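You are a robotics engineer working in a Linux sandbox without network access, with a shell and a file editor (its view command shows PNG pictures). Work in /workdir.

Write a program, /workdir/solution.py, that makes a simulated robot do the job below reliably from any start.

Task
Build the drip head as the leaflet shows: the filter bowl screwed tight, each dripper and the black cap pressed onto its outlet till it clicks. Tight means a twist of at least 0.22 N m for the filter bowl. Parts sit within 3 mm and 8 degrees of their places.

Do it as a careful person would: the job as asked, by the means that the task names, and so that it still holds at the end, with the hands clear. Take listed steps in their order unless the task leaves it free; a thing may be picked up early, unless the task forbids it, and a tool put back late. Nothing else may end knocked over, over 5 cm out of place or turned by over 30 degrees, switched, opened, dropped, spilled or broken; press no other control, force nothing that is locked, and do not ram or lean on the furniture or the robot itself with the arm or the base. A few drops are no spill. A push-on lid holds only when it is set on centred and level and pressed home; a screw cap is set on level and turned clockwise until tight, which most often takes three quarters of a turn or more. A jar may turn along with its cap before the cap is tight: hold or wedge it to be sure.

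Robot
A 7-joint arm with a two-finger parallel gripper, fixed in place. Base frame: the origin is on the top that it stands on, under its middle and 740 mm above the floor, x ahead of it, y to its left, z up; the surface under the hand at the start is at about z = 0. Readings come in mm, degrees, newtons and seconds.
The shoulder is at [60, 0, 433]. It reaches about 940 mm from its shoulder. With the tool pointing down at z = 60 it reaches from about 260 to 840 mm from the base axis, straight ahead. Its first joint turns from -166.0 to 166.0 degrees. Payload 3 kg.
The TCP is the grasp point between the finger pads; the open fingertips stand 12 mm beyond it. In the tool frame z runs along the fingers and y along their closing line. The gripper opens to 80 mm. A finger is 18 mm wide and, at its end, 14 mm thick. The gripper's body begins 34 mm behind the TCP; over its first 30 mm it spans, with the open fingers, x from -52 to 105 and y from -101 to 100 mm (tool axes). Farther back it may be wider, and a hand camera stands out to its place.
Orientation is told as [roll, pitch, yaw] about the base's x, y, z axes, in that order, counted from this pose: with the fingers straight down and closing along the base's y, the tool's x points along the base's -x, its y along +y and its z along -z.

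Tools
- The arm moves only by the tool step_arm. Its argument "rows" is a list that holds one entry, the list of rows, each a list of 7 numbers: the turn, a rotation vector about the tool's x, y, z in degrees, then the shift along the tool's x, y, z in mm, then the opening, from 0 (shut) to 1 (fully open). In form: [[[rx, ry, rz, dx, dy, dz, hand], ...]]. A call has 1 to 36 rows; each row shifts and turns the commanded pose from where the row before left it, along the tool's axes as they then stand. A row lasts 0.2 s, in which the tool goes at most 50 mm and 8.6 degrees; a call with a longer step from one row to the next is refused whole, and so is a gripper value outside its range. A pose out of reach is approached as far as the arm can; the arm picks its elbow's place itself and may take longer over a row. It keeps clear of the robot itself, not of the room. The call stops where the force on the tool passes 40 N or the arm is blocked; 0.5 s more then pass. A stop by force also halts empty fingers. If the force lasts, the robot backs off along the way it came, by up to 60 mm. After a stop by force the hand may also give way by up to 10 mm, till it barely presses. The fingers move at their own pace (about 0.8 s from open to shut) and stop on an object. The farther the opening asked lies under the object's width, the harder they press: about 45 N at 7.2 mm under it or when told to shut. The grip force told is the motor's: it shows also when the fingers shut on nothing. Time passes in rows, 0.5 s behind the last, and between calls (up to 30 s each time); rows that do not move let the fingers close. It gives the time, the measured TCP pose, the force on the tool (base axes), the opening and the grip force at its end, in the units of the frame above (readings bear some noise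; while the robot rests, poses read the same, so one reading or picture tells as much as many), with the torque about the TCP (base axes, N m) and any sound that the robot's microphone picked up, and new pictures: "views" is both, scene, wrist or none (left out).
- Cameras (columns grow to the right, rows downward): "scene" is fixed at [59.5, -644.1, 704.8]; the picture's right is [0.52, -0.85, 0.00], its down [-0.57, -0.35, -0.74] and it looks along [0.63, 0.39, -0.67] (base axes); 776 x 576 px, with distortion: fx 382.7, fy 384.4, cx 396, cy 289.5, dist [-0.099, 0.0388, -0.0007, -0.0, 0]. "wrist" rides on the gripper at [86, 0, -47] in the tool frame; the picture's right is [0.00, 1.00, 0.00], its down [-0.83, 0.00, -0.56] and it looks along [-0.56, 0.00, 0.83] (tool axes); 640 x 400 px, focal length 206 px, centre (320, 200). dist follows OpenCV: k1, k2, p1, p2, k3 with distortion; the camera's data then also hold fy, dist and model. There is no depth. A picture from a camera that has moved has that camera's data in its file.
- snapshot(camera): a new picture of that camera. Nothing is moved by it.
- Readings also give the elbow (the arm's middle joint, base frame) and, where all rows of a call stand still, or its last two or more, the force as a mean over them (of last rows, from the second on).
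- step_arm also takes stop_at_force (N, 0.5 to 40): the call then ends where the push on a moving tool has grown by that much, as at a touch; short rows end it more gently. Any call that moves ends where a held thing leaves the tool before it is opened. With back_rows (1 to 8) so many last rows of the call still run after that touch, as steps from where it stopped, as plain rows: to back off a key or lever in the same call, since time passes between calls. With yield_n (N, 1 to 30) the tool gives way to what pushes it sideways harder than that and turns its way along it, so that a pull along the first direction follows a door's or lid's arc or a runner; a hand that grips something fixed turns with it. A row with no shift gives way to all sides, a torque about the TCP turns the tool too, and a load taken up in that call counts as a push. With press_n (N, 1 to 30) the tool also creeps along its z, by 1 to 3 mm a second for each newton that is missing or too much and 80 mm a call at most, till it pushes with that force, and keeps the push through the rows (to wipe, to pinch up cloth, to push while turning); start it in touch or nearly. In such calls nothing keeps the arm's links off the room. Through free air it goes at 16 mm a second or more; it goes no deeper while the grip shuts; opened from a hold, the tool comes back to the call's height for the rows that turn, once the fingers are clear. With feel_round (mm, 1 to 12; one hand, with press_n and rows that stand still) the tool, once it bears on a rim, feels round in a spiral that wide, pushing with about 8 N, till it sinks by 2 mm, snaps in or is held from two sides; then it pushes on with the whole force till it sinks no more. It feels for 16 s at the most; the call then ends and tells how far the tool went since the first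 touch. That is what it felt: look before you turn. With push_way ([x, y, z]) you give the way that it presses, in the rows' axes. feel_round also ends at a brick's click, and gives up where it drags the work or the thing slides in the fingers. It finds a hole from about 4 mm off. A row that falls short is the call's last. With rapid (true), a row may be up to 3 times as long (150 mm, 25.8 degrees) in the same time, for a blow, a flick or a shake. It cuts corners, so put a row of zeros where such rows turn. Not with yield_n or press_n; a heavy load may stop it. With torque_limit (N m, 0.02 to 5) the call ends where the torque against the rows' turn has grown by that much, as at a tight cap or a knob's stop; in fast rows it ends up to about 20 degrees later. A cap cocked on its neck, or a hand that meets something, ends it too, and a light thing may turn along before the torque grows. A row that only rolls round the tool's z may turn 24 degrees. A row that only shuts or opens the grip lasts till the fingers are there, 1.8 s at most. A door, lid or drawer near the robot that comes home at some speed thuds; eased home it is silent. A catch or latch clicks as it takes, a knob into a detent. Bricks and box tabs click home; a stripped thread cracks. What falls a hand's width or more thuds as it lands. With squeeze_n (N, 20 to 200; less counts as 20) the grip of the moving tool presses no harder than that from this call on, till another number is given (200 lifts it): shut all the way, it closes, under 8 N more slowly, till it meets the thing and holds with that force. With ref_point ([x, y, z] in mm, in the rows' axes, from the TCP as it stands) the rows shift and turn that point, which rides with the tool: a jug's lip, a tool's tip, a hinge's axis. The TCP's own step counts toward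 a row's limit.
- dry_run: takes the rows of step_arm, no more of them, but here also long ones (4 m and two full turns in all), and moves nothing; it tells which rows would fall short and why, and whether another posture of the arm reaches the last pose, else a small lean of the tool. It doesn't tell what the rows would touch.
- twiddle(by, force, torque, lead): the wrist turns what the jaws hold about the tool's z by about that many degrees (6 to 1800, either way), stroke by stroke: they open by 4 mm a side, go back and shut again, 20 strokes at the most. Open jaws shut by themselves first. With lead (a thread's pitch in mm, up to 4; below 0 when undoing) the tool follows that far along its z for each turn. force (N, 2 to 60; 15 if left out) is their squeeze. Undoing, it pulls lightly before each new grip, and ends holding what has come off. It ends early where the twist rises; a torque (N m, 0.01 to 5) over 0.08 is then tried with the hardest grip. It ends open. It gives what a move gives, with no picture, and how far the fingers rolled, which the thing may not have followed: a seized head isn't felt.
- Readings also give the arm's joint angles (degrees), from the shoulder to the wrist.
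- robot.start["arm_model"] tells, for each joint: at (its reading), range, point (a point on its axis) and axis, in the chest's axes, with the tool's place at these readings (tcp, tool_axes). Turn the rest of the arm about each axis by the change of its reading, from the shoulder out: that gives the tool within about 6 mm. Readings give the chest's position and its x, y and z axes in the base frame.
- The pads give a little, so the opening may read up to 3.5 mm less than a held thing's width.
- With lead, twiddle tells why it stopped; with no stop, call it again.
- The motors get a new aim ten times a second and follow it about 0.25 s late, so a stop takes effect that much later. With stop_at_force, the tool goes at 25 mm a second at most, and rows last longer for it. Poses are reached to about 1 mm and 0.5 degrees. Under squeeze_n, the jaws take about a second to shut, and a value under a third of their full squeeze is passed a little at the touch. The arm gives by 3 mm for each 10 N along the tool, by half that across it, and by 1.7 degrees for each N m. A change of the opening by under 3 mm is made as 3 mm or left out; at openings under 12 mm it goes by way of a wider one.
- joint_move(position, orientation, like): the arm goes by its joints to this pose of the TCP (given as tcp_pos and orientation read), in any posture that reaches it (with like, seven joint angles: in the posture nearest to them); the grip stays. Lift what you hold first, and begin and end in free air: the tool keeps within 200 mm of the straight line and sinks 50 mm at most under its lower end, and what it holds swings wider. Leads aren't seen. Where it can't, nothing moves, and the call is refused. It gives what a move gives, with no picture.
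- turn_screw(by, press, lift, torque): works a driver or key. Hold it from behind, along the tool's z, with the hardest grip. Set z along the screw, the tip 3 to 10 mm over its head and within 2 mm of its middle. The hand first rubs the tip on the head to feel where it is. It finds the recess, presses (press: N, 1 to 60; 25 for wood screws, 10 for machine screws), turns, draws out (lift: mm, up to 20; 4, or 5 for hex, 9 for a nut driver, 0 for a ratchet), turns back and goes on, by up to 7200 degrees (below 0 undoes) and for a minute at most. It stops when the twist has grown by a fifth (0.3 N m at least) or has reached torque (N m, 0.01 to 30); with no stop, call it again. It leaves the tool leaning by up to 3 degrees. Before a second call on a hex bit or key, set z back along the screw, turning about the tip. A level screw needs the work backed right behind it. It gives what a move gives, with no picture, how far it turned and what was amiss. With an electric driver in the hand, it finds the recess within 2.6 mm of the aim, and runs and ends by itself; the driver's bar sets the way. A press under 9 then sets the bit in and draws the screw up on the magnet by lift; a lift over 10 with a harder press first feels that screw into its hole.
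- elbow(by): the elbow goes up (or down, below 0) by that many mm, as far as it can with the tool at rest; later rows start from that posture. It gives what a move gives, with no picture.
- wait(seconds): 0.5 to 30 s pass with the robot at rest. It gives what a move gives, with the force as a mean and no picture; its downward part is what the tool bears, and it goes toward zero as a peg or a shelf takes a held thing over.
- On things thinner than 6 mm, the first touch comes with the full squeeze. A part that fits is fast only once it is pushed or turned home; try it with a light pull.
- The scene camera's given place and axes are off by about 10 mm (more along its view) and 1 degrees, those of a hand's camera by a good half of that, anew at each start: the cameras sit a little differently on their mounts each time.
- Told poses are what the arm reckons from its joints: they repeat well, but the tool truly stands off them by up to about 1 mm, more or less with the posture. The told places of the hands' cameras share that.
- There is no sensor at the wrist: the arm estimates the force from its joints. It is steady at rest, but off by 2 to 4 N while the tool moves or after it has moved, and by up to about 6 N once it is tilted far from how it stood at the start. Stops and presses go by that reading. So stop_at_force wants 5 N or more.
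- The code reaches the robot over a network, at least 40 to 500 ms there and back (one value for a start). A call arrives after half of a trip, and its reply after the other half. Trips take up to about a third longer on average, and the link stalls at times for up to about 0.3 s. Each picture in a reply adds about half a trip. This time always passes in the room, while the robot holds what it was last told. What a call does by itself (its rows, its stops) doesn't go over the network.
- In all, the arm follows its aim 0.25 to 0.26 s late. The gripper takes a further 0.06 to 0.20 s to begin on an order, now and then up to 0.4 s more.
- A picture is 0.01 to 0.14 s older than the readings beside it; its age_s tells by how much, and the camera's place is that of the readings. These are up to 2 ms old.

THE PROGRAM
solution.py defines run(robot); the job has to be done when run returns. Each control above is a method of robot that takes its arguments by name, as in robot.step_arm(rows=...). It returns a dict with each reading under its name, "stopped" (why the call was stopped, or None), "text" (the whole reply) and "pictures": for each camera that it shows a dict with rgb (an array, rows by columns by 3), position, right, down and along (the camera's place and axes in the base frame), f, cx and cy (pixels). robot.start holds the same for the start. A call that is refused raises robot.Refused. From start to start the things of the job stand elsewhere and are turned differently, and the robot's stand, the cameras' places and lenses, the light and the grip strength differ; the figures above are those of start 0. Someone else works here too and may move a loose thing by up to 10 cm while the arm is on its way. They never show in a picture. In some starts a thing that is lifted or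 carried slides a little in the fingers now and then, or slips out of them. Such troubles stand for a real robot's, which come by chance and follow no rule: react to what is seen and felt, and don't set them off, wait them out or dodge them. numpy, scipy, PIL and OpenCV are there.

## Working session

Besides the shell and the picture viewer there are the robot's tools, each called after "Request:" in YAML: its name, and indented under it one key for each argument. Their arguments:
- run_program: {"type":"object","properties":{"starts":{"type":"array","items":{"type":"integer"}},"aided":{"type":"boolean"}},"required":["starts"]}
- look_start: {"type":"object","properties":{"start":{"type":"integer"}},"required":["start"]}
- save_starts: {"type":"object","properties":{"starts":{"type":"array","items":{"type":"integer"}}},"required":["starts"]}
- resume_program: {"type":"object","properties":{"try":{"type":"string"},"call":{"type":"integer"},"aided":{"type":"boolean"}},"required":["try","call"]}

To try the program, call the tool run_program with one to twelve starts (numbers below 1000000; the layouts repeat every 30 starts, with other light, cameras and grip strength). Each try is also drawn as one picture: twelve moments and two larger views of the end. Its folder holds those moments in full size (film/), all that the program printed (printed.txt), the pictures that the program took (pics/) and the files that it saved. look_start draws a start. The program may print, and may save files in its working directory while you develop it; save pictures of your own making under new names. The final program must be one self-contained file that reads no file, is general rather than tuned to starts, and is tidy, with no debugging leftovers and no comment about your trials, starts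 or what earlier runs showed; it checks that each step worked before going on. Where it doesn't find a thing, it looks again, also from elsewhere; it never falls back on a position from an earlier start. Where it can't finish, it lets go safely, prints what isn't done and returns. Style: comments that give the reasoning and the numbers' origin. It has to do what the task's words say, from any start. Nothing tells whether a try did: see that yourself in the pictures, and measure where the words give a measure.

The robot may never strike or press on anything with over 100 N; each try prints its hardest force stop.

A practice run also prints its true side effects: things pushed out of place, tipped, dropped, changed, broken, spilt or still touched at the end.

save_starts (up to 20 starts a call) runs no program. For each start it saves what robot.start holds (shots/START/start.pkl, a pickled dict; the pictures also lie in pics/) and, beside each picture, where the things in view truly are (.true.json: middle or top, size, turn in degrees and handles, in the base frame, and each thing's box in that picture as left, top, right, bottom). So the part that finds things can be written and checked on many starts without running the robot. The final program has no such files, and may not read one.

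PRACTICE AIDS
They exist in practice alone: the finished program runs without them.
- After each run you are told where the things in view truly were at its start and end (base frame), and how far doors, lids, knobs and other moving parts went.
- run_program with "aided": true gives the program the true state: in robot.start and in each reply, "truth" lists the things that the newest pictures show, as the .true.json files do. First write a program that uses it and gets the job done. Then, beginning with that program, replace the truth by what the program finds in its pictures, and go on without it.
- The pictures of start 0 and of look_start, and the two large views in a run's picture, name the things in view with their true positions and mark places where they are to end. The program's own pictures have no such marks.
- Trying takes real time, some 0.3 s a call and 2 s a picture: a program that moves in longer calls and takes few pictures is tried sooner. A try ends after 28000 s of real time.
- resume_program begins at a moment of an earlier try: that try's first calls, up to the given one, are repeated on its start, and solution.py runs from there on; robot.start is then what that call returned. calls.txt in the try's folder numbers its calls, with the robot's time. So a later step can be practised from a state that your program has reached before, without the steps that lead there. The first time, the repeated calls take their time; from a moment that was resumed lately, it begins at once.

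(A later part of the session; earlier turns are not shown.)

```bash
cd /workdir && cat src/g_job.py
```

```text
# ----------------------------------------------------------------------------------------------- the job

class Job:
    SAFE_HEIGHT = 450.0     # over the leaflets and the sign board

    def __init__(self, robot):
        self.robot, self.arm, self.lens = robot, Arm(robot), Lens()
        self.bench = self.order = self.held = None
        self.last_seen = {}

    def view(self):
        return View(self.robot.snapshot(camera="wrist")["pictures"]["wrist"], self.arm.gap, self.lens)

    def look(self):
        view = self.view()
        self.bench.observe(view)
        self.bench.carve([view])
        return view

    def travel(self, goal):
        held = None if self.held is None else part_spheres(self.held)
        self.arm.follow(find_route(self.bench, self.arm.joints, goal, max(self.arm.gap, self.arm.opening), held))

    # --- getting to know the bench

    def view_from_above(self, place, yaw):
        poses = poses_at([*place[:2], self.SAFE_HEIGHT], yaw + np.array([0, -20, 20, -40]), (15,))
        joints = next(postures(poses, (0,)))
        for goal in joints[slack(joints) > 5][:1]:
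            self.arm.follow(joint_line(self.arm.joints, goal, 200.0))
        return self.view()

    def find_bench(self):
        """Sweeps along the bench, looking down and back, till the manifold and its leaflet are found."""
        self.arm.move(raised(self.arm.pose, max(self.SAFE_HEIGHT - self.arm.pose[2], 0)))
        for radius, angle in itertools.product((660, 560, 740), (30, 0, 60, -30, 90)):
            views = [self.view_from_above(heading(float(angle)) * radius, angle + 180.0)]
            manifold, agreed = find_manifold(views[0])
            if agreed < 120:
                continue
            for x, turn in ((110, 90), (300, 60), (0, 60)):
                views.append(self.view_from_above(manifold.to_base([x, -50, 0]), manifold.yaw + turn))
                again, agreed = find_manifold(views[-1])
                if x == 110 and agreed > 200:
                    views, manifold = views[1:], again
                manifold, agreed = fit_manifold(views, manifold, (6, 4, 3, 2), True)
            for view in views:
                view.develop()
            leaflets = find_leaflets(views, manifold)
            if agreed > 170 * len(views) and leaflets:
                self.lens.gains = paper_gains(views[0], leaflets[0])
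                self.bench = Bench(manifold, leaflets)
                return views
        raise Trouble("the manifold and its leaflet were not found")

    def survey(self):
        """Views from all round tell the camera's mount apart from the manifold's place."""
        views, bench = self.find_bench(), self.bench
        stations = ((115, -45, 225, 90, -30), (270, -70, 170, 90, 10), (20, -70, 170, 90, 10), (110, -30, 140, 0, 10),
                    (40, -30, 130, -90, 25), (220, -30, 130, -90, 25), (120, -40, 150, -160, 10))
        for x, y, z, turn, tilt in stations:
            pose = np.array([*bench.manifold.to_base([x, y, z]), bench.manifold.yaw + turn, tilt])
            options = np.array([pose + [*(bench.manifold.axes[:, 1] * -back + UP * up), swing, 0]
                                for back, up, swing in itertools.product((0, 40), (0, 40, 100), (0, 25, -25, 50))])
            costs = effort(pose, options) / 10 + penalty(bench.room(options, 80.0) - 10)
            if np.isfinite(costs.min()):
                with suppress(Trouble):
                    self.travel(options[costs.argmin()])
                views.append(self.view())
                bench.manifold, _ = fit_manifold(views, bench.manifold, (4, 2), True)
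        bench.manifold, _ = fit_manifold(views, bench.manifold, (2, 1.5), True)
        for view in views:
            view.develop()
        bench.leaflets = [fit_leaflet(views, leaflet, (4, 2))[0] for leaflet in bench.leaflets]
        bench.find_outline(views)
        for view in views:
            bench.observe(view)
        bench.carve(views)
        self.order = self.read_order(views)
        for point in self.sweep()[2::-1]:
            self.look_at(point, 240.0, [])

    def read_order(self, views):
        """The drawings are small, so only a close view from the front is trusted with their colours."""
        leaflet = self.bench.leaflets[0]
        panels = sheet_points(leaflet, -100.0, 78.0)
        for across, back in ((-100, 230), (-60, 200), (-130, 260), (-100, 300)):
            for view in sorted(views, key=lambda view: -pixels_per_mm(view, panels)):
                order = read_leaflet(view, leaflet) if pixels_per_mm(view, panels) > 0.6 else None
                if order and all(order.count(kind) == KIT[kind] for kind in order):
                    return order
            place = leaflet.to_base([across, -back + 86, 180])
            poses = poses_at(place, leaflet.yaw + np.array([90, 75, 105]), (-30, -15))
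            self.travel(poses[penalty(self.bench.room(poses, self.arm.gap)).argmin()])
            views = [self.view()]
        raise Trouble("the leaflet could not be read")

    # --- finding the parts

    def look_at(self, point, distance, tried):
        """A view of `point` from above, from a place that is not among those tried."""
        self.travel(find_lookout(self.bench, self.arm.pose, point, self.arm.gap, distance, tried))
        view = self.view()
        self.bench.observe(view)
        self.bench.carve([view])
        tried.append(view.place)
        return view

    def sweep(self):
        return list(self.bench.manifold.to_base([(-130, -120, 0), (100, -160, 0), (350, -170, 0),
                                                 (330, 30, 0), (110, 50, 0), (-110, 20, 0)]))

    def take_stock(self):
        """Searches the bench till all loose parts are known: the hand keeps clear only of what it knows."""
        tried = []
        for point in sorted(self.sweep(), key=lambda point: np.linalg.norm(point - self.arm.pose[:3])):
            if sum(trust(part) > 0.35 for part in self.bench.loose) + len(self.bench.fitted) < sum(KIT.values()):
                self.look_at(point, 240.0, tried)

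    def chosen(self, kind):
        """Of two parts of a kind, the one that was last dealt with."""
        place = self.last_seen.get(kind, self.bench.manifold.to_base([100, -120, 0]))
        return min((part for part in self.bench.loose if part.kind == kind), default=None,
                   key=lambda part: np.linalg.norm(part.middle - place))

    def locate(self, kind):
        """A loose part of that kind, as seen just now from close above. While none is known, the bench is
        searched: first where one was last seen or lost, then from end to end."""
        sweep, tried = itertools.cycle(([self.last_seen[kind]] if kind in self.last_seen else []) + self.sweep()), []
        for _ in range(18):
            part = self.chosen(kind)
            view = self.look_at(part.middle, 170.0, tried) if part else self.look_at(next(sweep) * [1, 1, 0], 240.0, tried)
            part = self.chosen(kind)
            if part:
                self.last_seen[kind] = part.middle
                wanted = 0.75 - 0.03 * len(tried)       # a cramped place may allow no good view
                if part.match > wanted - 0.08 and trust_in(view, part) > wanted and in_sight(view, part, view.fingers()):
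                    return part
        raise Trouble(f"the {kind} part was not found")

    # --- handling one part

    def pick(self, part, move):
        self.arm.grip(move.gap)
        self.travel(raised(move.grasp, 45))
        view = self.view()
        hidden = view.fingers() | self.bench.backdrop(view) & (view.likeness(part.kind) < 0.5 + (part.kind not in COLOURS))
        now, _ = refine(view, part, shifted_on_bench, [2, 2, 5], hidden)
        match, share = agreement(view, now, view.likeness(part.kind), np.float32(~hidden))
        self.note("hover", fmt(part), fmt(now), round(match, 2), round(share, 2))
        if share < 0.3:
            now = part
        elif match < 0.5:
            self.bench.observe(view)
            raise Trouble(f"the {part.kind} part has moved")
        grasp = move.grasp + [*(now.middle - part.middle), 0, 0]
        self.bench.missed.append(grasp)
        self.arm.move(raised(grasp, 32))
        self.arm.feel(grasp, 10.0, 4.0)
        if self.arm.pose[2] > grasp[2] + 3:
            raise Trouble(f"the hand met something over the {part.kind} part")
        self.arm.grip(width("gasket") + 4 if part.kind == "gasket" else 0.0, squeeze_n=20.0 if part.kind == "screen" else 45.0)
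        if not self.holds(part.kind) or move.purpose != "shift" and self.arm.gap > width(part.kind) + 3:
            self.arm.grip(move.gap)
            raise Trouble(f"the {part.kind} part is not in the grip")
        self.bench.missed.pop()
        self.bench.loose.remove(part)
        self.held = in_tool(squared(now, grasp), self.arm.pose)
        self.arm.lift(20)
        self.check_grip()

    def holds(self, kind):
        if kind == "gasket":
            return self.arm.gap < self.arm.opening - 1.5
        return self.arm.gap > width(kind) - 6 and self.arm.reply["grasp_force"] > 3

    def check_grip(self):
        if not self.holds(self.held.kind):
            raise Trouble(f"the {self.held.kind} part slipped out")

    def release(self, lift):
        self.check_grip()
        part, self.held = in_base(self.held, self.arm.pose), None
        self.last_seen[part.kind] = part.middle
        self.arm.grip(loose_opening(part.kind) + max(self.arm.gap - width(part.kind), 0))
        self.arm.lift(lift)
        return part

    def put(self, pose):
        self.travel(raised(pose, 20))
        self.check_grip()
        self.arm.move(raised(pose, 8))
        self.arm.feel(raised(pose, -0.5), 7.0, 1.5)
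        part = self.release(50)
        part = resting(part.kind, part.middle, UP if part.axis[2] > 0.7 else lying_axis(part.kind, bearing(part.axis)))
        part.clarity = 0.45     # till a view knows better
        self.bench.loose.append(part)

    def recover(self):
        """After trouble: backs off from whatever was touched, and sets down what is still held."""
        for attempt in range(3):
            self.arm.lift(60 if self.held and self.held.kind == "bowl" else 40)
            if self.held:
                part = in_base(self.held, self.arm.pose)
                self.last_seen[part.kind] = part.middle
                if self.holds(part.kind):
                    spots, costs = free_spots(self.bench, part)
                    put, _ = plan_put(self.bench, part, self.arm.pose, [(self.arm.pose[4], 0.0)], spots[5 * attempt:], costs[5 * attempt:])
                    with suppress(Trouble):
                        if put is not None:
                            self.put(put)
                else:
                    self.held = None
            if not self.held:
                self.arm.grip(max(self.arm.opening, 20.0))
                return
        raise Trouble(f"the {self.held.kind} part could not be set down")

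    def withdraw(self):
        """Leaves the hand open and clear. A part that is still held is first lowered till it rests on something."""
        if self.held:
            self.arm.feel(self.arm.over(FINGERTIP - self.arm.pose[2]), 7.0, 4.0)
            self.arm.grip(loose_opening(self.held.kind))
        self.arm.lift(max(180 - self.arm.pose[2], 0))

    # --- fitting the parts

    def pose_for(self, foot, yaw):
        """The pose with that yaw in which the held part stands upright with its foot there."""
        tilt = np.degrees(np.arctan2(self.held.axis[0], -self.held.axis[2]))
        pose = np.array([0, 0, 0, yaw, tilt])
        pose[:3] = foot - in_base(self.held, pose).foot
        return pose

    def look_at_hold(self):
        """Fits the held part in a picture: it may have turned or slid between the pads."""
        self.check_grip()
        view = self.view()

        def moved(part, values):
            turn = Rotation.from_rotvec(view.tool_axes[:, 1] * values[3], degrees=True)
            return Part(part.kind, view.tcp + turn.apply(part.foot - view.tcp) + view.tool_axes @ values[:3],
                        turn.apply(part.axis))

        spread = [0.5, 0.5, 1.0, 0.05] if self.held.kind == "gasket" else [0.5, 0.1, 0.7, 1.5]
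        part, share = refine(view, in_base(self.held, self.arm.pose), moved, spread, view.fingers(2), (6, 4, 2, 1.5))
        self.note("hold", self.held.foot.round(1), self.held.axis.round(3), "->", in_tool(part, self.arm.pose).foot.round(1), in_tool(part, self.arm.pose).axis.round(3), round(share, 2))
        self.held = in_tool(part, self.arm.pose)
        return view

    def manifold_in(self, view, part):
        """The manifold's frame as this view shows it, past `part` and all the others."""
        rims = [rim for other in (part, *self.bench.loose, *self.bench.fitted) for rim in other.rims()]
        return fit_manifold([view], self.bench.manifold, (3, 2), False, view.paint(rims, 2))[0]

    def align(self, seat, yaw):
        """Brings the held part's foot to `seat`, a point in the manifold's frame. Part and manifold are fitted
        in the same picture, so the errors of camera and arm cancel."""
        self.travel(self.pose_for(self.bench.manifold.to_base(seat) + UP * 8, yaw))
        for _ in range(5):
            view = self.look_at_hold()
            frame = self.manifold_in(view, in_base(self.held, self.arm.pose))
            change = pose_change(self.arm.pose, self.pose_for(frame.to_base(seat), self.arm.pose[3]))
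            self.note("align", (frame.origin - self.bench.manifold.origin).round(1), change.round(1))
            self.arm.move(self.arm.aim + change)
            if np.linalg.norm(change) < 2:
                self.robot.mark(self, "hover_%s_%d" % (self.held.kind, seat[0]))
                return frame
        raise Trouble("the part does not stay put in the grip")

    def foot_height(self):
        return in_base(self.held, self.arm.pose).foot[2]

    def slip_on(self, top, yaw):
        """Slips the held part's bore over a peg whose `top` is given in the manifold's frame."""
        for _ in range(3):
            self.align(top + UP * 4, yaw)
            self.arm.feel(self.arm.over(DECK - 2 - self.foot_height()), 6.0, 1.2)
            self.note("touch", round(self.foot_height(), 1))
            if self.foot_height() > top[2] - 5:
                self.arm.seek_hole()
            self.check_grip()
            if self.foot_height() < top[2] - 5:
                return
            self.arm.lift(12)
        raise Trouble(f"the {self.held.kind} part does not go onto its place")

    def stands_proud(self, kind, seat, force):
        """Presses on the top of the part under the hand; tells how much higher that is than when it is home."""
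        home = seat[2] + SHAPES[kind][-1][2] + FINGERTIP
        self.arm.move(self.arm.over(home + 20 - self.arm.pose[2]))
        self.arm.grip(width(kind) / 3)
        self.arm.push(home, force)
        proud = self.arm.pose[2] - home
        self.note("proud", round(proud, 1))
        self.arm.lift(20)
        return proud

    def seat_gasket(self, seat, yaw):
        """The fingers cannot follow the ring down the neck from inside, so it is let go at the neck's top.
        It fits snugly, and the open fingers press it down from there."""
        frame = self.align([0, 0, NECK_TOP + 3], yaw)
        self.arm.feel(self.arm.over(-6), 5.0, 1.0)
        self.release(8)
        opening, lowest = 2 * NECK_R + 4, DECK + 4 + FINGERTIP
        poses = poses_at(frame.to_base([0, 0, lowest]), yaw + all_yaws(), (0,))
        costs = penalty(np.maximum(self.bench.room(poses, opening), [PLENTY, 0, 0, 0]))
        for turn, force in ((0, 25.0), (0, 32.0), (90, 32.0), (45, 32.0), (135, 32.0)):
            askew = abs(wrap(2 * (poses[:, 3] - yaw - turn))) / 2
            pose = poses[np.argmin(costs + askew + effort(self.arm.pose, poses) / 20)]
            pose[:3] = frame.to_base([0, 0, lowest + 16])
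            self.arm.grip(opening)
            self.travel(pose)
            self.arm.push(lowest, force)
            proud = self.arm.pose[2] - lowest
            self.arm.grip(opening + 5)      # or the pads catch on the neck on their way up
            self.arm.lift(26)
            view = self.view()
            frame = self.manifold_in(view, Part("gasket", frame.to_base(seat), UP))
            hidden = view.fingers(2) | view.paint([Solid.rod(frame.origin, UP, NECK_R, DECK + 4, NECK_TOP).corners()])
            match, _ = agreement(view, Part("gasket", frame.to_base(seat), UP), view.likeness("gasket"), np.float32(~hidden))
            self.note("gasket proud", round(proud, 1), round(match, 2))
            if proud < 1.0 and match > 0.5:
                return
        raise Trouble("the gasket does not lie flat round the neck")

    def seat_screen(self, seat, yaw):
        self.slip_on(UP * PEG_TOP, yaw)
        self.release(45)
        if abs(self.stands_proud("screen", seat, 10.0)) > 2.5:
            raise Trouble("the screen does not stand on its peg")

    def stroke(self, start, angle, step, torque):
        """Takes the bowl at `start`, turns it and lets go; tells whether the twist ended the stroke."""
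        self.arm.move(start)
        self.arm.grip(0.0, squeeze_n=35.0)
        if not self.holds("bowl"):
            raise Trouble("the bowl is not on the neck")
        stopped = self.arm.screw(angle, step, torque)
        self.note("stroke", round(wrap(start[3] - self.arm.pose[3])), stopped, self.arm.reply["ft_torque"][2])
        self.arm.grip(loose_opening("bowl", 12))
        return stopped

    def seat_bowl(self, seat, _):
        """Sets the bowl on over the screen and screws it down, which takes about 3.5 turns. A quick stroke may end
        on the arm's own friction, so only a slow one counts: 0.42 N m is the 0.22 asked and the reading's error."""
        first, sweep = stroke_range(self.bench, self.bench.manifold.to_base(seat) + UP * grip_height("bowl"))
        frame = self.align([0, 0, DECK + SHAPES["screen"][0][2] + 6], first)
        self.arm.feel(self.arm.over(NECK_TOP + 6 - self.foot_height()), 10.0, 5.0)
        self.arm.feel(self.arm.over(-12), 6.0, 1.5)
        self.note("bowl foot", round(self.foot_height(), 1))
        if self.foot_height() > NECK_TOP + 4:
            raise Trouble("the bowl does not go onto the neck")
        self.check_grip()
        self.arm.screw(sweep, 10.0, 0.3)
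        self.release(0)
        start, turned = np.array([*frame.to_base(seat + UP * (grip_height("bowl") + 4)), first, 0]), sweep
        for _ in range(int(2400 / sweep)):
            snug = self.stroke(start, sweep, 10.0, 0.3)
            turned += wrap(first - self.arm.pose[3])
            if (snug or turned > 1200) and self.stroke(start, 24.0, 0.8, 0.42):
                break
        else:
            raise Trouble("the bowl does not get tight")
        if self.stands_proud("bowl", seat, 6.0) > 2.5:
            raise Trouble("the bowl jams before it is down")

    def seat_outlet(self, seat, yaw):
        self.arm.snaps = 0
        self.slip_on(seat + UP * (BARB_TOP - DECK), yaw)
        for force in (25.0, 31.0, 37.0):    # a click takes up to 25 N, and the reading may be 4 N off
            self.arm.push(self.arm.pose[2] - self.foot_height() + DECK - 3, force)
            self.note("outlet foot", round(self.foot_height(), 1), self.arm.snaps)
            if self.arm.snaps:
                self.release(40)
                return
        raise Trouble(f"the {self.held.kind} part did not click")

    def fit(self, kind, seat):
        """Takes a part to its seat, a point in the manifold's frame, by way of the bench where it has to."""
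        seating = {"gasket": self.seat_gasket, "screen": self.seat_screen, "bowl": self.seat_bowl}
        place, shifts, troubles = self.bench.manifold.to_base(seat), 0, []
        for _ in range(16):
            try:
                self.take_stock()
                part = self.locate(kind)
                move = plan_move(self.bench, self.arm.pose, part, place, shifts)
                if move.grasp is None:
                    raise Trouble(f"no way to take the {kind} part")
                self.note("PLAN", fmt(part), ps(move.grasp), move.gap, ps(move.put), round(move.cost), move.purpose)
                self.pick(part, move)
                if move.purpose == "mount":
                    seating.get(kind, self.seat_outlet)(seat, move.put[3])
                    self.bench.fitted.append(Part(kind, place, UP))
                    return
                shifts += move.purpose == "shift"
                self.put(move.put)
            except Trouble as trouble:
                self.note("TROUBLE", trouble)
                print("T:", str(trouble)[:90])
                troubles.append(str(trouble))
                self.recover()
                if troubles.count(troubles[-1]) > 3:
                    break
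        raise Trouble(troubles[-1] if troubles else f"the {kind} part could not be stood up")

    def build(self):
        self.survey()
        self.note(*[fmt(p) for p in self.bench.loose])
        steps = [("gasket", (0, 0, DECK)), ("screen", (0, 0, DECK)), ("bowl", (0, 0, DECK + 4))]
        for kind, seat in steps + [(kind, (x, 0, DECK)) for kind, x in zip(self.order, OUTLETS)]:
            self.robot.mark(self, "step%d" % len(self.bench.fitted))
            self.fit(kind, np.array(seat, float))

    def note(self, *words):
        self.robot.say(*words)
```

```bash
cd /workdir && cat src/e_plan.py
```

```text
# ---------------------------------------------------------------------------------------------- planning

def width(kind):
    """The opening at which the jaws hold a part. The soft gasket is held from inside, on the backs of the
    fingers: that keeps it round and centres it on the tool."""
    return 13.0 if kind == "gasket" else 2 * SHAPES[kind][1 if kind == "bowl" else 0][0]


def loose_opening(kind, margin=10.0):
    return max(width(kind) - margin, 0.0) if kind == "gasket" else width(kind) + margin


def lowest_tcp(tilt):
    """The height at which a tilted hand, by its fingertips, camera or clamp, comes to 1 mm off the bench."""
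    t = np.radians(tilt)
    corners = np.array([(-9, FINGERTIP), (9, FINGERTIP), (-52, -45), (95, -48), (105, -62)])
    return 1.0 + np.max([z * np.cos(t) - x * np.sin(t) for x, z in corners], axis=0)


def all_yaws(step=15.0):
    return np.arange(-180.0, 180.0, step)


def poses_at(point, yaws, tilts):
    turns = grid(yaws, tilts)
    return np.hstack([np.tile(point, (len(turns), 1)), turns])


def in_tool(part, pose):
    """The part in the frame of the tool that grips it there."""
    axes = tool_axes(pose)
    return Part(part.kind, (part.foot - pose[:3]) @ axes, part.axis @ axes)


def in_base(held, pose):
    axes = tool_axes(pose)
    return Part(held.kind, axes @ held.foot + pose[:3], axes @ held.axis)


def part_spheres(part):
    points = np.vstack(part.rims(10) + [part.middle + circle(part.axis, 10) * part.shape[0][0]])
    return np.column_stack([points, np.zeros(len(points))])


def effort(start, goals):
    """A rough measure of the way between poses, in mm."""
    change = abs(pose_change(start, goals))
    return np.linalg.norm(change[..., :3], axis=-1) + 2 * change[..., 3] + 2 * change[..., 4]


def penalty(room):
    """Costs rise steeply as the room shrinks; under 1.5 mm, the error of the model, a pose is ruled out."""
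    return np.where(room > 1.5, (200 / np.clip(room, 1.5, 20) - 10) * [0.4, 1, 1, 0.6], np.inf).sum(axis=-1)


def cheapest(costs, extra, batch=150, most=3000):
    """The index and the total of the cheapest candidate. `extra(indices)` gives the costs that take long
    to compute; they are asked for only while they can matter."""
    order = np.argsort(costs)[:most]
    best, least = None, np.inf
    for indices in (order[start:start + batch] for start in range(0, len(order), batch)):
        if costs[indices[0]] >= least - 1:
            break
        totals = costs[indices] + extra(indices)
        if totals.min() < least:
            best, least = indices[totals.argmin()], totals.min()
    return best, least


def find_route(bench, joints, goal, gap, held=None):
    """Postures from the present one to a free pose: direct, or straight up, across and straight down. The hand
    turns either on the way or at one place of it. A held part goes low and in short strides, which are slow:
    if it slips, it does not fly far."""
    solids, start = bench.obstacles(), pose_of(*(row[0] for row in link_frames(joints)[-1]))
    x = bench.manifold.to_local((start[:3] + goal[:3]) / 2)[0]
    open_bench = bench.manifold.to_base([np.clip(x, -50, 300), -90, 0])
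    ways = [[start, goal], [goal], [start]]
    for place, keep in itertools.product((start[:3], goal[:3], open_bench), (1, 0)):
        ways.append([start, *(np.array([*place, end[3], end[4] * keep]) for end in (start, goal)), goal])
    routes = [np.array([start, goal])]
    for way, lift in itertools.product(ways, (0, 20, 45, 80, 130, 200, 300)):
        route = np.array([start, *([*pose[:2], max(start[2], goal[2]) + lift, *pose[3:]] for pose in way), goal])
        routes.append(route[np.append(effort(route[:-1], route[1:]) > 3, True) | (np.arange(len(route)) == 0)])
    routes.sort(key=lambda route: (effort(route[:-1], route[1:]) + 30).sum() + 4 * (held is not None) * route[:, 2].max())
    solids = solids + [Solid.box(bench.manifold, (-500, -500, -50), (900, 500, -8))]    # the bench, nearly

    def room(path):
        return np.hstack([bench.hand_room(*link_frames(path)[-1], gap, solids, held), bench.arm_room(path, solids)])

    best, most = None, -10.0
    for route in routes:
        corners = np.vstack([joints, bench.posture(route[1:], solids)[0]])
        if np.isnan(corners).any():
            continue
        knots = np.vstack([joint_line(a, b, 350.0 if held is None else 70.0) for a, b in zip(corners, corners[1:])])
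        path = np.vstack([np.linspace(a, b, int(abs(b - a).max() / 4 + abs(b - a)[:4].max() / 3) + 2)
                          for a, b in zip([joints, *knots], knots)])
        rooms = room(path)
        # Near its ends a route cannot have more room than they have.
        swept = np.linalg.norm(np.diff(placed(HAND[:22:10], *link_frames(path)[-1]), axis=0), axis=-1).max(axis=1)
        gone = np.append(0, swept.cumsum())[:, None]
        wanted = np.minimum(rooms[0] + gone / 12, rooms[-1] + (gone[-1] - gone) / 12) - 1
        spare = (rooms - np.minimum(wanted, [16, 16, 12, 6])).min()
        if spare >= 0:
            return knots
        if spare > most:
            best, most = knots, spare
    if best is None:
        raise Trouble("no clear route")
    return best


def find_lookout(bench, start, point, gap, distance, avoid=()):
    """A pose whose camera sees `point` from steeply above, past the fingers, and not from a place to avoid."""
    leans = [UP] + [unit(UP + heading(angle) * 0.4) for angle in np.arange(0.0, 360.0, 60.0)]
    eyes = np.array([point + lean * distance * farther for lean in leans for farther in (1.0, 1.3, 1.7)])
    poses = np.vstack([poses_at(eye, all_yaws(30.0), (-15, 0, 15, 30)) for eye in eyes])
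    eyes, axes = poses[:, :3].copy(), tool_axes(poses)
    poses[:, :3] -= axes @ CAMERA_PLACE
    sight = unit(point - eyes)
    right, down, _ = np.einsum("ni,nij->jn", sight, axes @ CAMERA_AXES)
    screened = nearest(bench.fixtures() + bench.sheets(), point + (eyes - point)[:, None] * np.linspace(0.1, 1, 16)[:, None])
    costs = (effort(start, poses) / 40 + np.linalg.norm(eyes - point, axis=1) / 8 + 100 * (1 + sight[:, 2])
             + 20 * np.hypot(right, down + 0.2) + 40 * (screened.min(axis=1) < 12)
             + 100 * sum(np.linalg.norm(eyes - place, axis=1) < 60 for place in avoid))
    costs[(down < -0.6) | (down > 0.1)] = np.inf
    index, _ = cheapest(costs, lambda i: 2 * penalty(bench.room(poses[i], gap) - 10))
    if index is None:
        raise Trouble("no place to look from")
    return poses[index]


@dataclass
class Move:
    """One pick and one set-down, to "mount", "turn" or "shift" a part."""
    cost: float = np.inf
    grasp: np.ndarray = None
    gap: float = 0.0
    put: np.ndarray = None
    purpose: str = ""

    def __lt__(self, other):
        return self.cost < other.cost


def best_grasps(bench, start, part, grasps, costs, spans, count):
    """The cheapest few of the grasps, each as (cost, grasp, opening). `spans` tell how wide the part is between
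    the open jaws; the more they open beyond that, the more error is forgiven."""
    costs = costs + effort(start, grasps) / 100 + 80 * sum(effort(missed, grasps) < 45 for missed in bench.missed)
    palm = placed(HAND, grasps[:, :3], tool_axes(grasps))
    able = nearest(part_solids(part), palm, HAND[:, 3]).min(axis=1) > 3
    found, spans = [], np.broadcast_to(spans, len(grasps))
    for span, (margin, extra) in itertools.product(np.unique(spans[able]), ((14, 0), (7, 12))):
        gap = 0.0 if part.kind == "gasket" else span + margin
        these = np.flatnonzero(able & (spans == span))
        if gap <= 80:
            totals = costs[these] + extra + penalty(bench.room(grasps[these], gap, part))
            found += [(total, grasps[i], gap) for total, i in zip(totals, these) if np.isfinite(total)]
    return sorted(found, key=lambda entry: entry[0])[:count]


def grip_height(kind):
    """How far from its foot a part is gripped. The fingertips then stay off the manifold, and the palm,
    34 mm behind the TCP, off the part. The gasket stands proud of the fingertips, so that the neck can take it."""
    return {"gasket": FINGERTIP + 1.2, "screen": 46.0, "bowl": 54.0}.get(kind, 16.0)


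def upright_grasps(part):
    """Grasps of a part that stands on either end."""
    height = part.middle[2] - part.grip_length / 2 + grip_height(part.kind)
    tilts = (0, 3, 6, 9) if part.kind == "gasket" else (0, 10, -10, 20, -20, 30, -30, 40)
    grasps = poses_at([*part.middle[:2], height], all_yaws(), tilts)
    grasps[:, 2] = np.maximum(height, lowest_tcp(grasps[:, 4]))
    return grasps[grasps[:, 2] < height + 3]


def plan_mount(bench, start, part, seat):
    """Takes an upright part to its seat, with the one tilt that suits both places best."""
    grasps, best = upright_grasps(part), Move()
    if part.kind == "bowl":         # it is screwed on about the fingers' axis
        grasps = grasps[grasps[:, 4] == 0]
    elif part.kind == "gasket":     # it is let go at the top of the neck
        seat = seat + UP * (NECK_TOP + 3 - DECK)
    puts = poses_at(seat + UP * grip_height(part.kind), bench.manifold.yaw + all_yaws(), np.unique(grasps[:, 4]))
    put_costs = penalty(bench.room(puts, loose_opening(part.kind), part) + [3, 0, 0, 0])
    put_costs -= np.min(put_costs, initial=1e3)
    leaning = abs(grasps[:, 4]) * (4.0 if part.kind == "gasket" else 0.4)   # its shallow grip bears little tilt
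    for cost, grasp, gap in best_grasps(bench, start, part, grasps, leaning, width(part.kind), None):
        totals = np.where(puts[:, 4] == grasp[4], cost + put_costs + effort(grasp, puts) / 50, np.inf)
        best = min(best, Move(totals.min(), grasp, gap, puts[totals.argmin()], "mount"))
    return best


def free_spots(bench, part):
    """Places to set a part down, with their costs: far from other things and from the bench's edge, in easy
    reach, and near where it is."""
    spots = bench.manifold.to_base(grid(range(-140, 420, 28), range(-225, -50, 25), (0,)))
    clear = np.full(len(spots), 100.0)
    for solid in bench.obstacles(part):
        clear = np.minimum(clear, solid.distance(spots + UP * 8) - part.shape[0][0])
    edge = bench.inside(spots) - part.shape[0][0]
    reach = np.hypot(*(spots - SHOULDER)[:, :2].T)
    costs = (np.maximum(60 - clear, 0) / 2 + np.maximum(90 - edge, 0) / 3 + np.maximum(reach - 660, 0) / 8
             + np.linalg.norm(spots - part.middle, axis=1) / 40)
    good = np.flatnonzero((clear > 20) & (edge > 35) & (reach < 745))
    good = good[np.argsort(costs[good])[:40]]
    return spots[good], costs[good]


def set_down(held, spot, yaw, tilt):
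    """The pose that sets the held part on the bench at `spot`, and the height from which it is left to fall."""
    pose = np.array([0, 0, 0, yaw, tilt], float)
    part = in_base(held, pose)
    pose[:3] = resting(part.kind, spot, part.axis).foot - part.foot
    fall = max(lowest_tcp(tilt) - pose[2], 0)
    return raised(pose, fall), fall


def plan_put(bench, part, grasp, tilts, spots, spot_costs, yaws=None):
    """The cheapest set-down among the spots for each (tilt, cost); `yaws` may name one yaw for each spot."""
    held = in_tool(part, grasp)
    puts, costs = [np.zeros((0, 5))], [np.zeros(0)]
    for tilt, cost in tilts:
        over_origin, fall = set_down(held, np.zeros(3), 0.0, tilt)
        index, yaw = np.arange(len(spots)), yaws
        if yaws is None:
            index, yaw = np.repeat(index, len(all_yaws(20.0))), np.tile(all_yaws(20.0), len(spots))
        place = spots[index] + heading(yaw) * over_origin[0] + heading(yaw + 90) * over_origin[1] + UP * over_origin[2]
        puts.append(np.column_stack([place, yaw, np.full(len(yaw), tilt)]))
        costs.append(spot_costs[index] + cost + 3 * fall + effort(grasp, puts[-1]) / 60)
    puts, costs = np.vstack(puts), np.concatenate(costs)
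    index, cost = cheapest(costs, lambda i: penalty(bench.room(puts[i], loose_opening(part.kind), part) - 2))
    return (None if index is None else puts[index]), cost


def squared(part, grasp):
    """The part once the jaws have shut on it."""
    if abs(part.axis[2]) > 0.5:
        return part
    turn = rotation("z", wrap(4 * (grasp[3] - bearing(part.axis))) / 4)[0]
    return Part(part.kind, grasp[:3] + turn @ (part.foot - grasp[:3]), turn @ part.axis)


def lying_grasps(part, along, tilts, skew=0.0):
    """Grasps of a lying part, `along` its axis from the foot, with the jaws square to it but for a skew."""
    point = part.foot + part.axis * along
    grasps = poses_at(point, bearing(part.axis) + skew + np.array([0, 180]), tilts)
    grasps[:, 2] = np.maximum(point[2], lowest_tcp(grasps[:, 4]))
    return grasps[grasps[:, 2] < point[2] + 7]


def raising_grasps(part):
    """Grasps with the wrist leaning over the part's top end, from which it can be turned upright."""
    grasps = lying_grasps(part, grip_height(part.kind) + 0.5, (35, 40, 45, 50, -34, -40))
    return grasps[heading(grasps[:, 3]) @ part.axis * grasps[:, 4] > 0]


def turned_tilts(part, grasp, goal):
    """Tilts that bring the part's axis to within 20 degrees of the elevation `goal`, with their costs; a part
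    that leans less than that settles by itself. A tall one tips over sooner."""
    tilts = np.arange(-54.0, 53.0, 2.0)
    axis = tool_axes(poses_at(np.zeros(3), [0.0], tilts)) @ in_tool(part, grasp).axis
    lean = abs(np.degrees(np.arcsin(np.clip(axis[:, 2], -1, 1))) - goal) * part.grip_length / width(part.kind)
    costs = lean * 0.7 + np.maximum(tilts - 46, 0) + 3 * np.maximum(lowest_tcp(tilts) - grip_height(part.kind), 0)
    return [(tilts[i], lean[i] * 0.7) for i in np.argsort(costs)[:5:2] if lean[i] < 20]


def plan_turn(bench, start, part, grasps, goal):
    """Picks a part and sets it down with its axis at the elevation `goal`."""
    (spots, spot_costs), best = free_spots(bench, part), Move()
    for cost, grasp, gap in best_grasps(bench, start, part, grasps, 0, width(part.kind), 6):
        if cost < best.cost:
            put, more = plan_put(bench, part, grasp, turned_tilts(part, grasp, goal), spots, spot_costs)
            best = min(best, Move(cost + more, grasp, gap, put, "turn"))
    return best


def loose_grasps(part):
    """Grasps that need only serve to move a part, with their costs and spans. They may be shallow, off its
    middle, or askew: the jaws then turn it square as they shut, or take a short part by its ends."""
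    if abs(part.axis[2]) > 0.5:
        groups = [(upright_grasps(part), 0.0, width(part.kind))]
    else:
        tilts, groups = (0, 10, -10, 20, -20, 30, -30, 38, -38, 45), []
        short, middle = part.grip_length < 30, part.grip_length / 2 + 2
        for along, skew in itertools.product((middle, part.grip_length * 0.2, part.grip_length * 0.8), range(-45, 120, 15)):
            off = abs(wrap(2 * skew)) / 2
            if off <= (15 if along != middle else 90 if short else 30):
                across = 2 * max(radius for radius, low, high in part.shape if low - 9 < along < high + 9)
                span = across / np.cos(np.radians(min(off, 30))) + 18 * np.tan(np.radians(min(off, 30)))
                cost = np.interp(off, (0, 15, 30, 45, 60, 90), (0, 8, 25, 70, 70, 45)) + 15 * (along != middle)
                groups.append((lying_grasps(part, along, tilts, skew), cost, round(span)))
    rises = (0,) if part.kind == "gasket" else (0, 3, 6)
    rows = [(*raised(grasp, rise), cost + 4 * rise + 0.2 * abs(grasp[4]), span)
            for grasps, cost, span in groups for grasp in grasps for rise in rises]
    return np.array(rows)[:, :5], *np.array(rows)[:, 5:].T


def plan_shift(bench, start, part):
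    """Carries a part that is cramped, far away or badly turned to where the next move will be easy."""
    (spots, spot_costs), headings, best = free_spots(bench, part), None, Move()
    for cost, grasp, gap in best_grasps(bench, start, part, *loose_grasps(part), 5):
        if headings is None and abs(part.axis[2]) < 0.5:
            spots, spot_costs, headings = raising_places(bench, part, spots, spot_costs)
        if cost < best.cost:
            gripped = squared(part, grasp)
            yaws = None if headings is None else wrap(headings + grasp[3] - bearing(gripped.axis))
            put, more = plan_put(bench, gripped, grasp, [(grasp[4], 0.0)], spots, spot_costs, yaws)
            best = min(best, Move(cost + more, grasp, gap, put, "shift"))
    return best


def raising_places(bench, part, spots, spot_costs):
    """Spots and headings at which a lying part can be taken to raise it, even if it ends 10 degrees off."""
    headings = np.arange(0.0, 360.0, 10.0)
    places, costs = [], []
    for spot, spot_cost in zip(spots, spot_costs):
        grasps = poses_at(spot + UP * max(part.middle[2], lowest_tcp(45.0)), headings, (45,))
        grasps[:, :3] += heading(headings) * (grip_height(part.kind) - part.grip_length / 2)
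        room = bench.room(grasps, width(part.kind) + 14, part)
        cost = penalty(np.min([room, np.roll(room, 1, axis=0), np.roll(room, -1, axis=0)], axis=0) - 3) + spot_cost
        places += [(*spot, angle) for angle in headings[np.isfinite(cost)]]
        costs += list(cost[np.isfinite(cost)])
    places = np.reshape(places, (-1, 4))
    return places[:, :3], np.array(costs), places[:, 3]


def plan_move(bench, start, part, seat, shifts=0):
    """The next move for a part. A detour counts as 35, and more with each one already made."""
    if part.upright:
        move = plan_mount(bench, start, part, seat)
    elif part.axis[2] < -0.5:
        move = plan_turn(bench, start, part, upright_grasps(part), 0.0)
    else:
        move = plan_turn(bench, start, part, raising_grasps(part), 90.0)
    detour = 35.0 * (1 + 2 * shifts)
    if move.cost > detour + 15:
        shift = plan_shift(bench, start, part)
        shift.cost += detour
        move = min(move, shift)
    return move


def stroke_range(bench, point):
    """The yaw from which the hand can screw at `point`, and how far: a third of a turn if there is room."""
    poses = poses_at(point, bearing(point - SHOULDER) - np.arange(-180.0, 100.0, 10.0), (0,))
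    costs = penalty(np.maximum(bench.room(poses, 60.0), [PLENTY, 0, 0, 0])) + abs(poses[:, 3] - poses[:, 3].mean()) / 50
    spans = [(costs[i:i + count + 1].max() + 60 / count, poses[i, 3], 10.0 * count)
             for count in (12, 9, 6, 4) for i in range(len(poses) - count)]
    return min(spans)[1:]
```

```bash
cd /workdir && cat src/d_world.py
```

```text
# -------------------------------------------------------------------------------- models of arm and bench

# The arm's measures and limits, from start["arm_model"]. With all joints at zero it points straight up.
SHOULDER = np.array([60.0, 0.0, 433.0])
UPPER_ARM, FOREARM = np.array([82.5, 0.0, 316.0]), np.array([-82.5, 0.0, 384.0])
WRIST_OFFSET, HAND_LENGTH = 88.0, 207.0
JOINT_LIMITS = np.array([(-164, 164), (-99, 99), (-164, 164), (27, 174), (-135, 135), (-33, 179), (-209, 119)]).T
PLENTY = 30.0           # more room than this is not told apart

# Upper arm, elbow, forearm and wrist as spheres [x, y, z, radius] in the frames that link_frames gives.
LINKS = [np.array(link, float) for link in (
    [(-82, 0, -170, 58), (-82, 0, -115, 58), (-70, 0, -60, 56), (-35, 45, -35, 54), (0, 20, 0, 57), (0, 62, 0, 56)],
    [(0, -20, 0, 57), (0, -62, 0, 56), (-40, -45, 35, 54), (-82, 0, 70, 57), (-82, 0, 115, 57)],
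    [(0, 0, -220, 57), (0, 45, -180, 48), (0, 82, -130, 33), (0, 88, -90, 33), (0, 92, -50, 35), (0, 82, 0, 52)],
    [(0, 38, 0, 53), (0, 0, 0, 52), (-45, 0, 0, 48)])]

# The hand behind its fingers, as spheres [x, y, z, radius] in the tool frame.
HAND = np.vstack([grid((-20, 20), np.linspace(-90, 90, 11), (-47,), (12,)),                 # palm
                  grid((0,), np.linspace(-70, 70, 5), (-72, -120), (33,)),                  # body
                  grid((-43,), (-15, 15), (-53, -73), (11,)),                               # the camera's clamp
                  [(88, -5, -60, 17), (88, 5, -60, 17), (65, 0, -75, 11), (45, 0, -85, 11)],  # camera and stalk
                  [(0, 0, -125, 46), (0, 0, -165, 50), (0, 0, -HAND_LENGTH, 50), (0, 0, -240, 48)]])


def finger_spheres(gap):
    finger = np.vstack([grid((-9, 0, 9), (0, 14), (FINGERTIP, 2, -8), (0,)),
                        grid((-6, 6), (8, 15), (-19,), (4,)), grid((-6, 6), (8, 20), (-31,), (4,))])
    finger[:, 1] += gap / 2
    return np.vstack([finger, finger * [1, -1, 1, 1]])


def rotation(axis, angles):
    return Rotation.from_euler(axis, np.reshape(angles, (-1, 1)), degrees=True).as_matrix()


def link_frames(joints):
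    """Origins and axes of upper arm, elbow, forearm, wrist and tool for rows of joint angles."""
    q = np.atleast_2d(joints).T
    upper = rotation("z", q[0]) @ rotation("y", q[1]) @ rotation("z", q[2])
    elbow, lower = SHOULDER + upper @ UPPER_ARM, upper @ rotation("y", q[3])
    wrist, forearm = elbow + lower @ FOREARM, lower @ rotation("z", q[4])
    hand = forearm @ rotation("y", q[5])
    tcp = wrist + hand @ [-WRIST_OFFSET, 0, HAND_LENGTH]
    return (elbow, upper), (elbow, lower), (wrist, forearm), (wrist, hand), (tcp, hand @ rotation("z", q[6]))


def slack(joints):
    """Degrees to the nearest limit of these joints, which are the arm's last."""
    low, high = JOINT_LIMITS[:, -joints.shape[-1]:]
    return np.minimum(joints - low, high - joints).min(axis=-1)


def postures(poses, swivels):
    """For each swivel (degrees of the elbow to the left of its highest place) the joint angles that reach the
    poses; NaN where none do. With the last joint fixed the others follow in closed form, so that one is scanned."""
    axes = tool_axes(poses)
    last = np.arange(JOINT_LIMITS[0, 6] + 8, JOINT_LIMITS[1, 6] - 7, 3.0)
    back = rotation("z", last).transpose(0, 2, 1)
    # In the wrist's axes: the line from the shoulder to the wrist, and the way up.
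    line = np.einsum("ni,nij->nj", poses[:, :3] - SHOULDER, axes) @ back + [WRIST_OFFSET, 0, -HAND_LENGTH]
    up, span = axes[:, 2] @ back, np.linalg.norm(line, axis=-1)
    a, b = np.linalg.norm(UPPER_ARM), np.linalg.norm(FOREARM)
    with np.errstate(invalid="ignore"):
        bend = np.arccos((span ** 2 - a ** 2 - b ** 2) / (2 * a * b)) + np.arcsin(UPPER_ARM[0] / a) - np.arcsin(FOREARM[0] / b)
        off_line = np.arccos((b ** 2 + span ** 2 - a ** 2) / (2 * b * span)) - np.arcsin(FOREARM[0] / b)
        spread = np.arccos(np.cos(off_line) * span / np.hypot(line[..., 0], line[..., 2]))
    flex = np.arctan2(-line[..., 0], line[..., 2]) + np.array([-spread, spread])
    forearm = np.stack([-np.sin(flex), 0 * flex, np.cos(flex)], axis=-1)
    roll = np.arctan2(-line[..., 1], -line[..., 0] * np.cos(flex) - line[..., 2] * np.sin(flex))
    left = np.cross(up, line)
    swivel = np.degrees(np.arctan2(-(forearm * left).sum(axis=-1), -(forearm * np.cross(line, left)).sum(axis=-1) / span))
    outer = np.stack(np.broadcast_arrays(*np.degrees([bend + 0 * flex, -roll, flex]), last[:, None]), axis=-1)
    outer, swivel = outer.reshape(-1, len(poses), 4), swivel.reshape(-1, len(poses))
    strain = (outer[..., 1] / 5) ** 2 + 20 * np.minimum(slack(outer) - 12, 0) ** 2
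    for wanted in swivels:
        costs = np.nan_to_num((swivel - wanted) ** 2 + strain, nan=np.inf)
        q = outer[costs.argmin(axis=0), np.arange(len(poses))]
        able = costs.min(axis=0) < 55 ** 2
        q[~able] = 0
        upper = axes @ (rotation("y", q[:, 0]) @ rotation("z", q[:, 1]) @ rotation("y", q[:, 2]) @ rotation("z", q[:, 3])).transpose(0, 2, 1)
        sign = np.where(upper[:, 2, :1] > 0, -1, 1)     # the upper arm leans back rather than turning right round
        inner = [bearing(sign * upper[..., 2]), sign[:, 0] * np.degrees(np.arccos(np.clip(upper[:, 2, 2], -1, 1))),
                 bearing(sign * upper[:, 2] * [-1, 1, 1])]
        yield np.where(able[:, None], np.column_stack([*inner, q]), np.nan)


def placed(spheres, origins, axes):
    """The centres of spheres that ride with each of the frames."""
    return spheres[:, :3] @ axes.transpose(0, 2, 1) + origins[:, None]


def joint_line(start, goal, stride):
    """Postures between two others, at most `stride` mm apart, and bent so that the TCP keeps to its straight line."""
    ends, axes = link_frames([start, goal])[-1]
    lean = np.degrees(np.linalg.norm(axes[1, :, 2] - axes[0, :, 2]))
    count = int(max(np.linalg.norm(ends[1] - ends[0]) / stride, abs(goal - start).max() / 120, lean / 40)) + 2
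    between, wanted = np.linspace(start, goal, count)[1:-1], np.linspace(*ends, count)[1:-1]
    for _ in range(3 if count > 2 else 0):
        tcp = link_frames((between[:, None] + np.eye(5, 7, -1)).reshape(-1, 7))[-1][0].reshape(-1, 5, 3)
        slopes = tcp[:, 1:] - tcp[:, :1]
        damped = slopes.transpose(0, 2, 1) @ slopes + 0.3 * np.eye(3)
        between[:, :4] += (slopes @ np.linalg.solve(damped, (wanted - tcp[:, 0])[..., None]))[..., 0]
    return np.vstack([between, goal])


class Solid:
    """A box, or a cylinder along its own z, given by its middle, axes and half sizes."""

    def __init__(self, middle, axes, half, cylinder=False):
        self.middle, self.axes, self.half, self.cylinder = middle, axes, np.array(half, float), cylinder
        self.extent = abs(axes) @ self.half

    @classmethod
    def box(cls, frame, low, high):
        return cls(frame.to_base(np.add(low, high) / 2), frame.axes, np.subtract(high, low) / 2)

    @classmethod
    def rod(cls, foot, axis, radius, low, high):
        axes = np.column_stack([*circle(axis, 4)[:2], axis])
        return cls(foot + axis * (low + high) / 2, axes, (radius, radius, (high - low) / 2), True)

    def corners(self):
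        if self.cylinder:
            local = np.vstack([(circle(UP, 16) + end * UP) * self.half for end in (-1, 1)])
        else:
            local = box_corners(-self.half, self.half)
        return local @ self.axes.T + self.middle

    def distance(self, points):
        local = abs((points - self.middle) @ self.axes)
        if self.cylinder:
            beyond = np.stack([np.hypot(local[..., 0], local[..., 1]), local[..., 2]], axis=-1) - self.half[1:]
        else:
            beyond = local - self.half
        return np.linalg.norm(np.maximum(beyond, 0), axis=-1) + np.minimum(beyond.max(axis=-1), 0)


def part_solids(part):
    return [Solid.rod(part.foot, part.axis, *cylinder) for cylinder in part.shape]


def manifold_solids(frame):
    solids = [Solid.box(frame, *box) for box in (PLATE, BAR, INLET)]
    solids += [Solid.rod(frame.origin, UP, SHOULDER_R, 0, DECK), Solid.rod(frame.origin, UP, NECK_R, 0, NECK_TOP)]
    solids += [Solid.rod(frame.to_base([x, y, 0]), UP, 7.5, 0, 13) for x, y in BOLTS]
    return solids + [Solid.rod(frame.to_base([x, 0, 0]), UP, BARB_R + 1, 0, BARB_TOP) for x in OUTLETS]


def leaflet_solids(leaflet):
    """The sheet, as the face of a leaning block, and the back of its stand."""
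    axes = leaflet.axes @ Rotation.from_euler("x", -SHEET_LEAN, degrees=True).as_matrix()
    middle = sheet_points(leaflet, 0, SHEET_LENGTH / 2) + axes[:, 1] * 50
    return [Solid(middle, axes, (SHEET_HALF + 2, 52, SHEET_LENGTH / 2 + 2)),
            Solid.box(leaflet, (-SHEET_HALF, 110, 0), (SHEET_HALF, STAND_DEPTH, 150))]


def nearest(solids, points, radii=0.0, most=PLENTY):
    """Distance of spheres from the nearest solid, up to `most`."""
    flat, radii = points.reshape(-1, 3), np.broadcast_to(radii, points.shape[:-1]).ravel()
    result, reach = np.full(len(flat), most), radii + most
    x, y, z = np.ascontiguousarray(flat.T)
    for solid in solids:
        near = np.flatnonzero(abs(y - solid.middle[1]) < reach + solid.extent[1])
        near = near[(z[near] - solid.middle[2] < reach[near] + solid.extent[2])
                    & (abs(x[near] - solid.middle[0]) < reach[near] + solid.extent[0])]
        result[near] = np.minimum(result[near], solid.distance(flat[near]) - radii[near])
    return result.reshape(points.shape[:-1])


class Bench:
    """What is known to stand on the bench."""

    CELL, LEVELS = 4.0, np.arange(2.0, 64.0, 6.0)

    def __init__(self, manifold, leaflets):
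        self.manifold, self.leaflets = manifold, leaflets
        self.loose, self.fitted, self.clutter, self.rails = [], [], [], []
        self.missed = []        # grasps that have failed
        x, y = np.meshgrid(np.arange(-320.0, 660.0, self.CELL), np.arange(-340.0, 130.0, self.CELL))
        self.cells, self.tally, self.outline = manifold.to_base(np.dstack([x, y, 0 * x])), 0, None

    def fixtures(self):
        return manifold_solids(self.manifold) + [solid for part in self.fitted for solid in part_solids(part)]

    def sheets(self):
        return [solid for leaflet in self.leaflets for solid in leaflet_solids(leaflet)]

    def obstacles(self, ignore=None):
        return (self.fixtures() + self.sheets() + self.clutter + self.rails + [Solid.box(self.manifold, *SIGN_BOARD)]
                + [solid for part in self.loose if ignore is None or np.linalg.norm(part.middle - ignore.middle) > 12
                   for solid in part_solids(part)])

    def hand_room(self, tcp, axes, gap, solids, held=None):
        """The clearance of the fingers, and that of the hand with the spheres `held` (tool frame)."""
        return np.column_stack([nearest(solids, placed(spheres, tcp, axes), spheres[:, 3]).min(axis=1)
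                                for spheres in (finger_spheres(gap), HAND if held is None else np.vstack([HAND, held]))])

    def arm_room(self, joints, solids):
        """The clearance of the arm, less the 6 mm by which it may miss a posture, and the slack of its joints."""
        centres = np.hstack([placed(link, *frame) for link, frame in zip(LINKS, link_frames(joints))])
        return np.column_stack([nearest(solids, centres, np.vstack(LINKS)[:, 3] + 6).min(axis=1),
                                np.minimum(1.5 * slack(joints), PLENTY)])

    def posture(self, poses, solids):
        """Joint angles for the poses and their arm_room. The elbow stays at its highest unless that is cramped."""
        joints, room = np.full((len(poses), 7), np.nan), np.full((len(poses), 2), -100.0)
        for trial in postures(poses, (0, -25, 25, -50)):
            cramped = np.flatnonzero(~np.isnan(trial[:, 0]) & (room.min(axis=1) < 15))
            if len(cramped):
                new = self.arm_room(trial[cramped], solids)
                better = new.min(axis=1) > room[cramped].min(axis=1) + 2
                joints[cramped[better]], room[cramped[better]] = trial[cramped[better]], new[better]
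        return joints, room

    def room(self, poses, gap, ignore=None):
        """For each pose the clearances of fingers, hand and arm, and the slack of the joints."""
        poses, solids = np.atleast_2d(poses), self.obstacles(ignore)
        room = np.zeros((len(poses), 4))
        room[:, :2] = self.hand_room(poses[:, :3], tool_axes(poses), gap, solids)
        free = room[:, 1] > 0
        if free.any():
            room[free, 2:] = self.posture(poses[free], solids)[1]
        return room

    def inside(self, points):
        """How far points lie inside the bench's edge."""
        return np.array([cv2.pointPolygonTest(self.outline, tuple(point[:2]), True) for point in np.atleast_2d(points)])

    def backdrop(self, view):
        """Mask of the manifold, the leaflets and the room beyond the bench."""
        mask = view.paint([solid.corners() for solid in self.fixtures() + self.sheets()], 2)
        corners = np.column_stack([self.outline[:, 0], np.zeros(len(self.outline))])
        return mask | ~view.paint([np.linspace(corners, np.roll(corners, 1, axis=0), 30).reshape(-1, 3)])

    def votes(self, view, unknown, levels):
        """For points at these levels over the bench: does the view see bare wood through them, or something else?"""
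        seen = view.sample(np.where(unknown, np.nan, view.likeness("wood")),
                           view.project(self.cells + UP * np.reshape(levels, (-1, 1, 1, 1))), np.nan)
        return np.array([seen > 0.5, seen <= 0.5], np.int16)

    def find_outline(self, views):
        bare, other = sum(self.votes(view, view.fingers(), 0.0) for view in views)[:, 0]
        labels = ndimage.label(ndimage.binary_opening((bare > 2 * other) & (bare > 1), iterations=2))[0]
        self.outline = cv2.convexHull(np.float32(self.cells[labels == np.bincount(labels[labels > 0]).argmax()][:, :2]))

    def carve(self, views):
        """Puts boxes round what is on the bench and is none of the parts: a point counts as taken unless bare
        wood has been seen through it."""
        for view in views:
            parts = view.paint([rim for part in self.loose for rim in part.rims()], 3)
            self.tally = self.tally + self.votes(view, view.fingers() | self.backdrop(view) | parts, self.LEVELS)
        known = self.fixtures() + self.sheets() + [solid for part in self.loose for solid in part_solids(part)]
        self.tally[1][:, nearest(known, self.cells + UP * 6) < 12] = 0
        taken = (self.tally[1] > 2) & (self.tally[0] < 1.5)
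        heights = np.logical_and.accumulate(taken).sum(axis=0) * (self.LEVELS[1] - self.LEVELS[0])
        heights *= ndimage.binary_opening(heights > 0, np.ones((2, 2)))
        self.clutter = []
        for floor, ceiling in ((0, 24), (24, 36), (36, 48), (48, 66)):
            labels, count = ndimage.label(heights > floor, np.ones((3, 3)))
            for blob in (labels == label for label in range(1, count + 1)):
                middle, size, angle = cv2.minAreaRect(np.float32(self.cells[blob][:, :2]))
                half, top = np.array(size) / 2 + self.CELL, min(heights[blob].max(), ceiling) + 2
                self.clutter.append(Solid.box(Frame(*middle, angle), (*-half, 0), (*half, top)))

    def plausible(self, place):
        """Whether a loose part can lie there: on the bench near the manifold, and not inside something."""
        x = self.manifold.to_local(place)[0]
        return x < 540 and self.inside(place)[0] > -12 and nearest(self.fixtures() + self.sheets(), place[None])[0] > 1

    def observe(self, view):
        """Brings the list of loose parts up to date with a view."""
        hidden = view.fingers() | view.paint([rim for part in self.fitted for rim in part.rims()], 4)
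        covered, found = self.backdrop(view) | hidden, []
        for kind, count in KIT.items():
            count -= sum(part.kind == kind for part in self.fitted)
            known = [part for part in self.loose if part.kind == kind]
            seen = self.search(view, kind, known, found, covered, hidden) if count else []
            for old in known:
                same = [part for part in seen if np.linalg.norm(part.middle - old.middle) < 18]
                if same and trust(old) > trust(same[0]) + 0.1 and np.linalg.norm(same[0].middle - old.middle) < 8:
                    seen[seen.index(same[0])] = old
                elif not same and not (in_sight(view, old, hidden) and trust_in(view, old) > 0.8 * old.clarity):
                    seen.append(old)
            # Of look-alikes only the best are kept; the others stay clutter.
            for part in sorted(seen, key=lambda part: -part.match - 0.2 * part.clarity)[:count]:
                found.append(part)
                covered = covered | view.paint(part.rims(), 1)
        self.loose = found
        for part in found:
            if part.kind == "gasket" and part.foot[2] > 5 and trust(part) > 0.6:
                self.rails = [Solid.box(Frame(*part.foot[:2], self.manifold.yaw), *rail) for rail in RAILS]

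    def search(self, view, kind, known, others, covered, hidden):
        seen = []
        places = [part.middle for part in known if in_sight(view, part, hidden)]
        for place in places + list(seeds(view, kind, hidden if kind in COLOURS else covered)):
            if (self.plausible(place) and np.linalg.norm(place - view.place) < 540
                    and all(np.linalg.norm(place - part.middle) > 12 for part in seen + others)):
                part = fit_part(view, kind, place, covered, hidden)
                if (part is not None and part.match > 0.55 and self.plausible(part.middle)
                        and all(np.linalg.norm(part.middle - other.middle) > 14 for other in seen + others)):
                    seen.append(part)
        return seen
```

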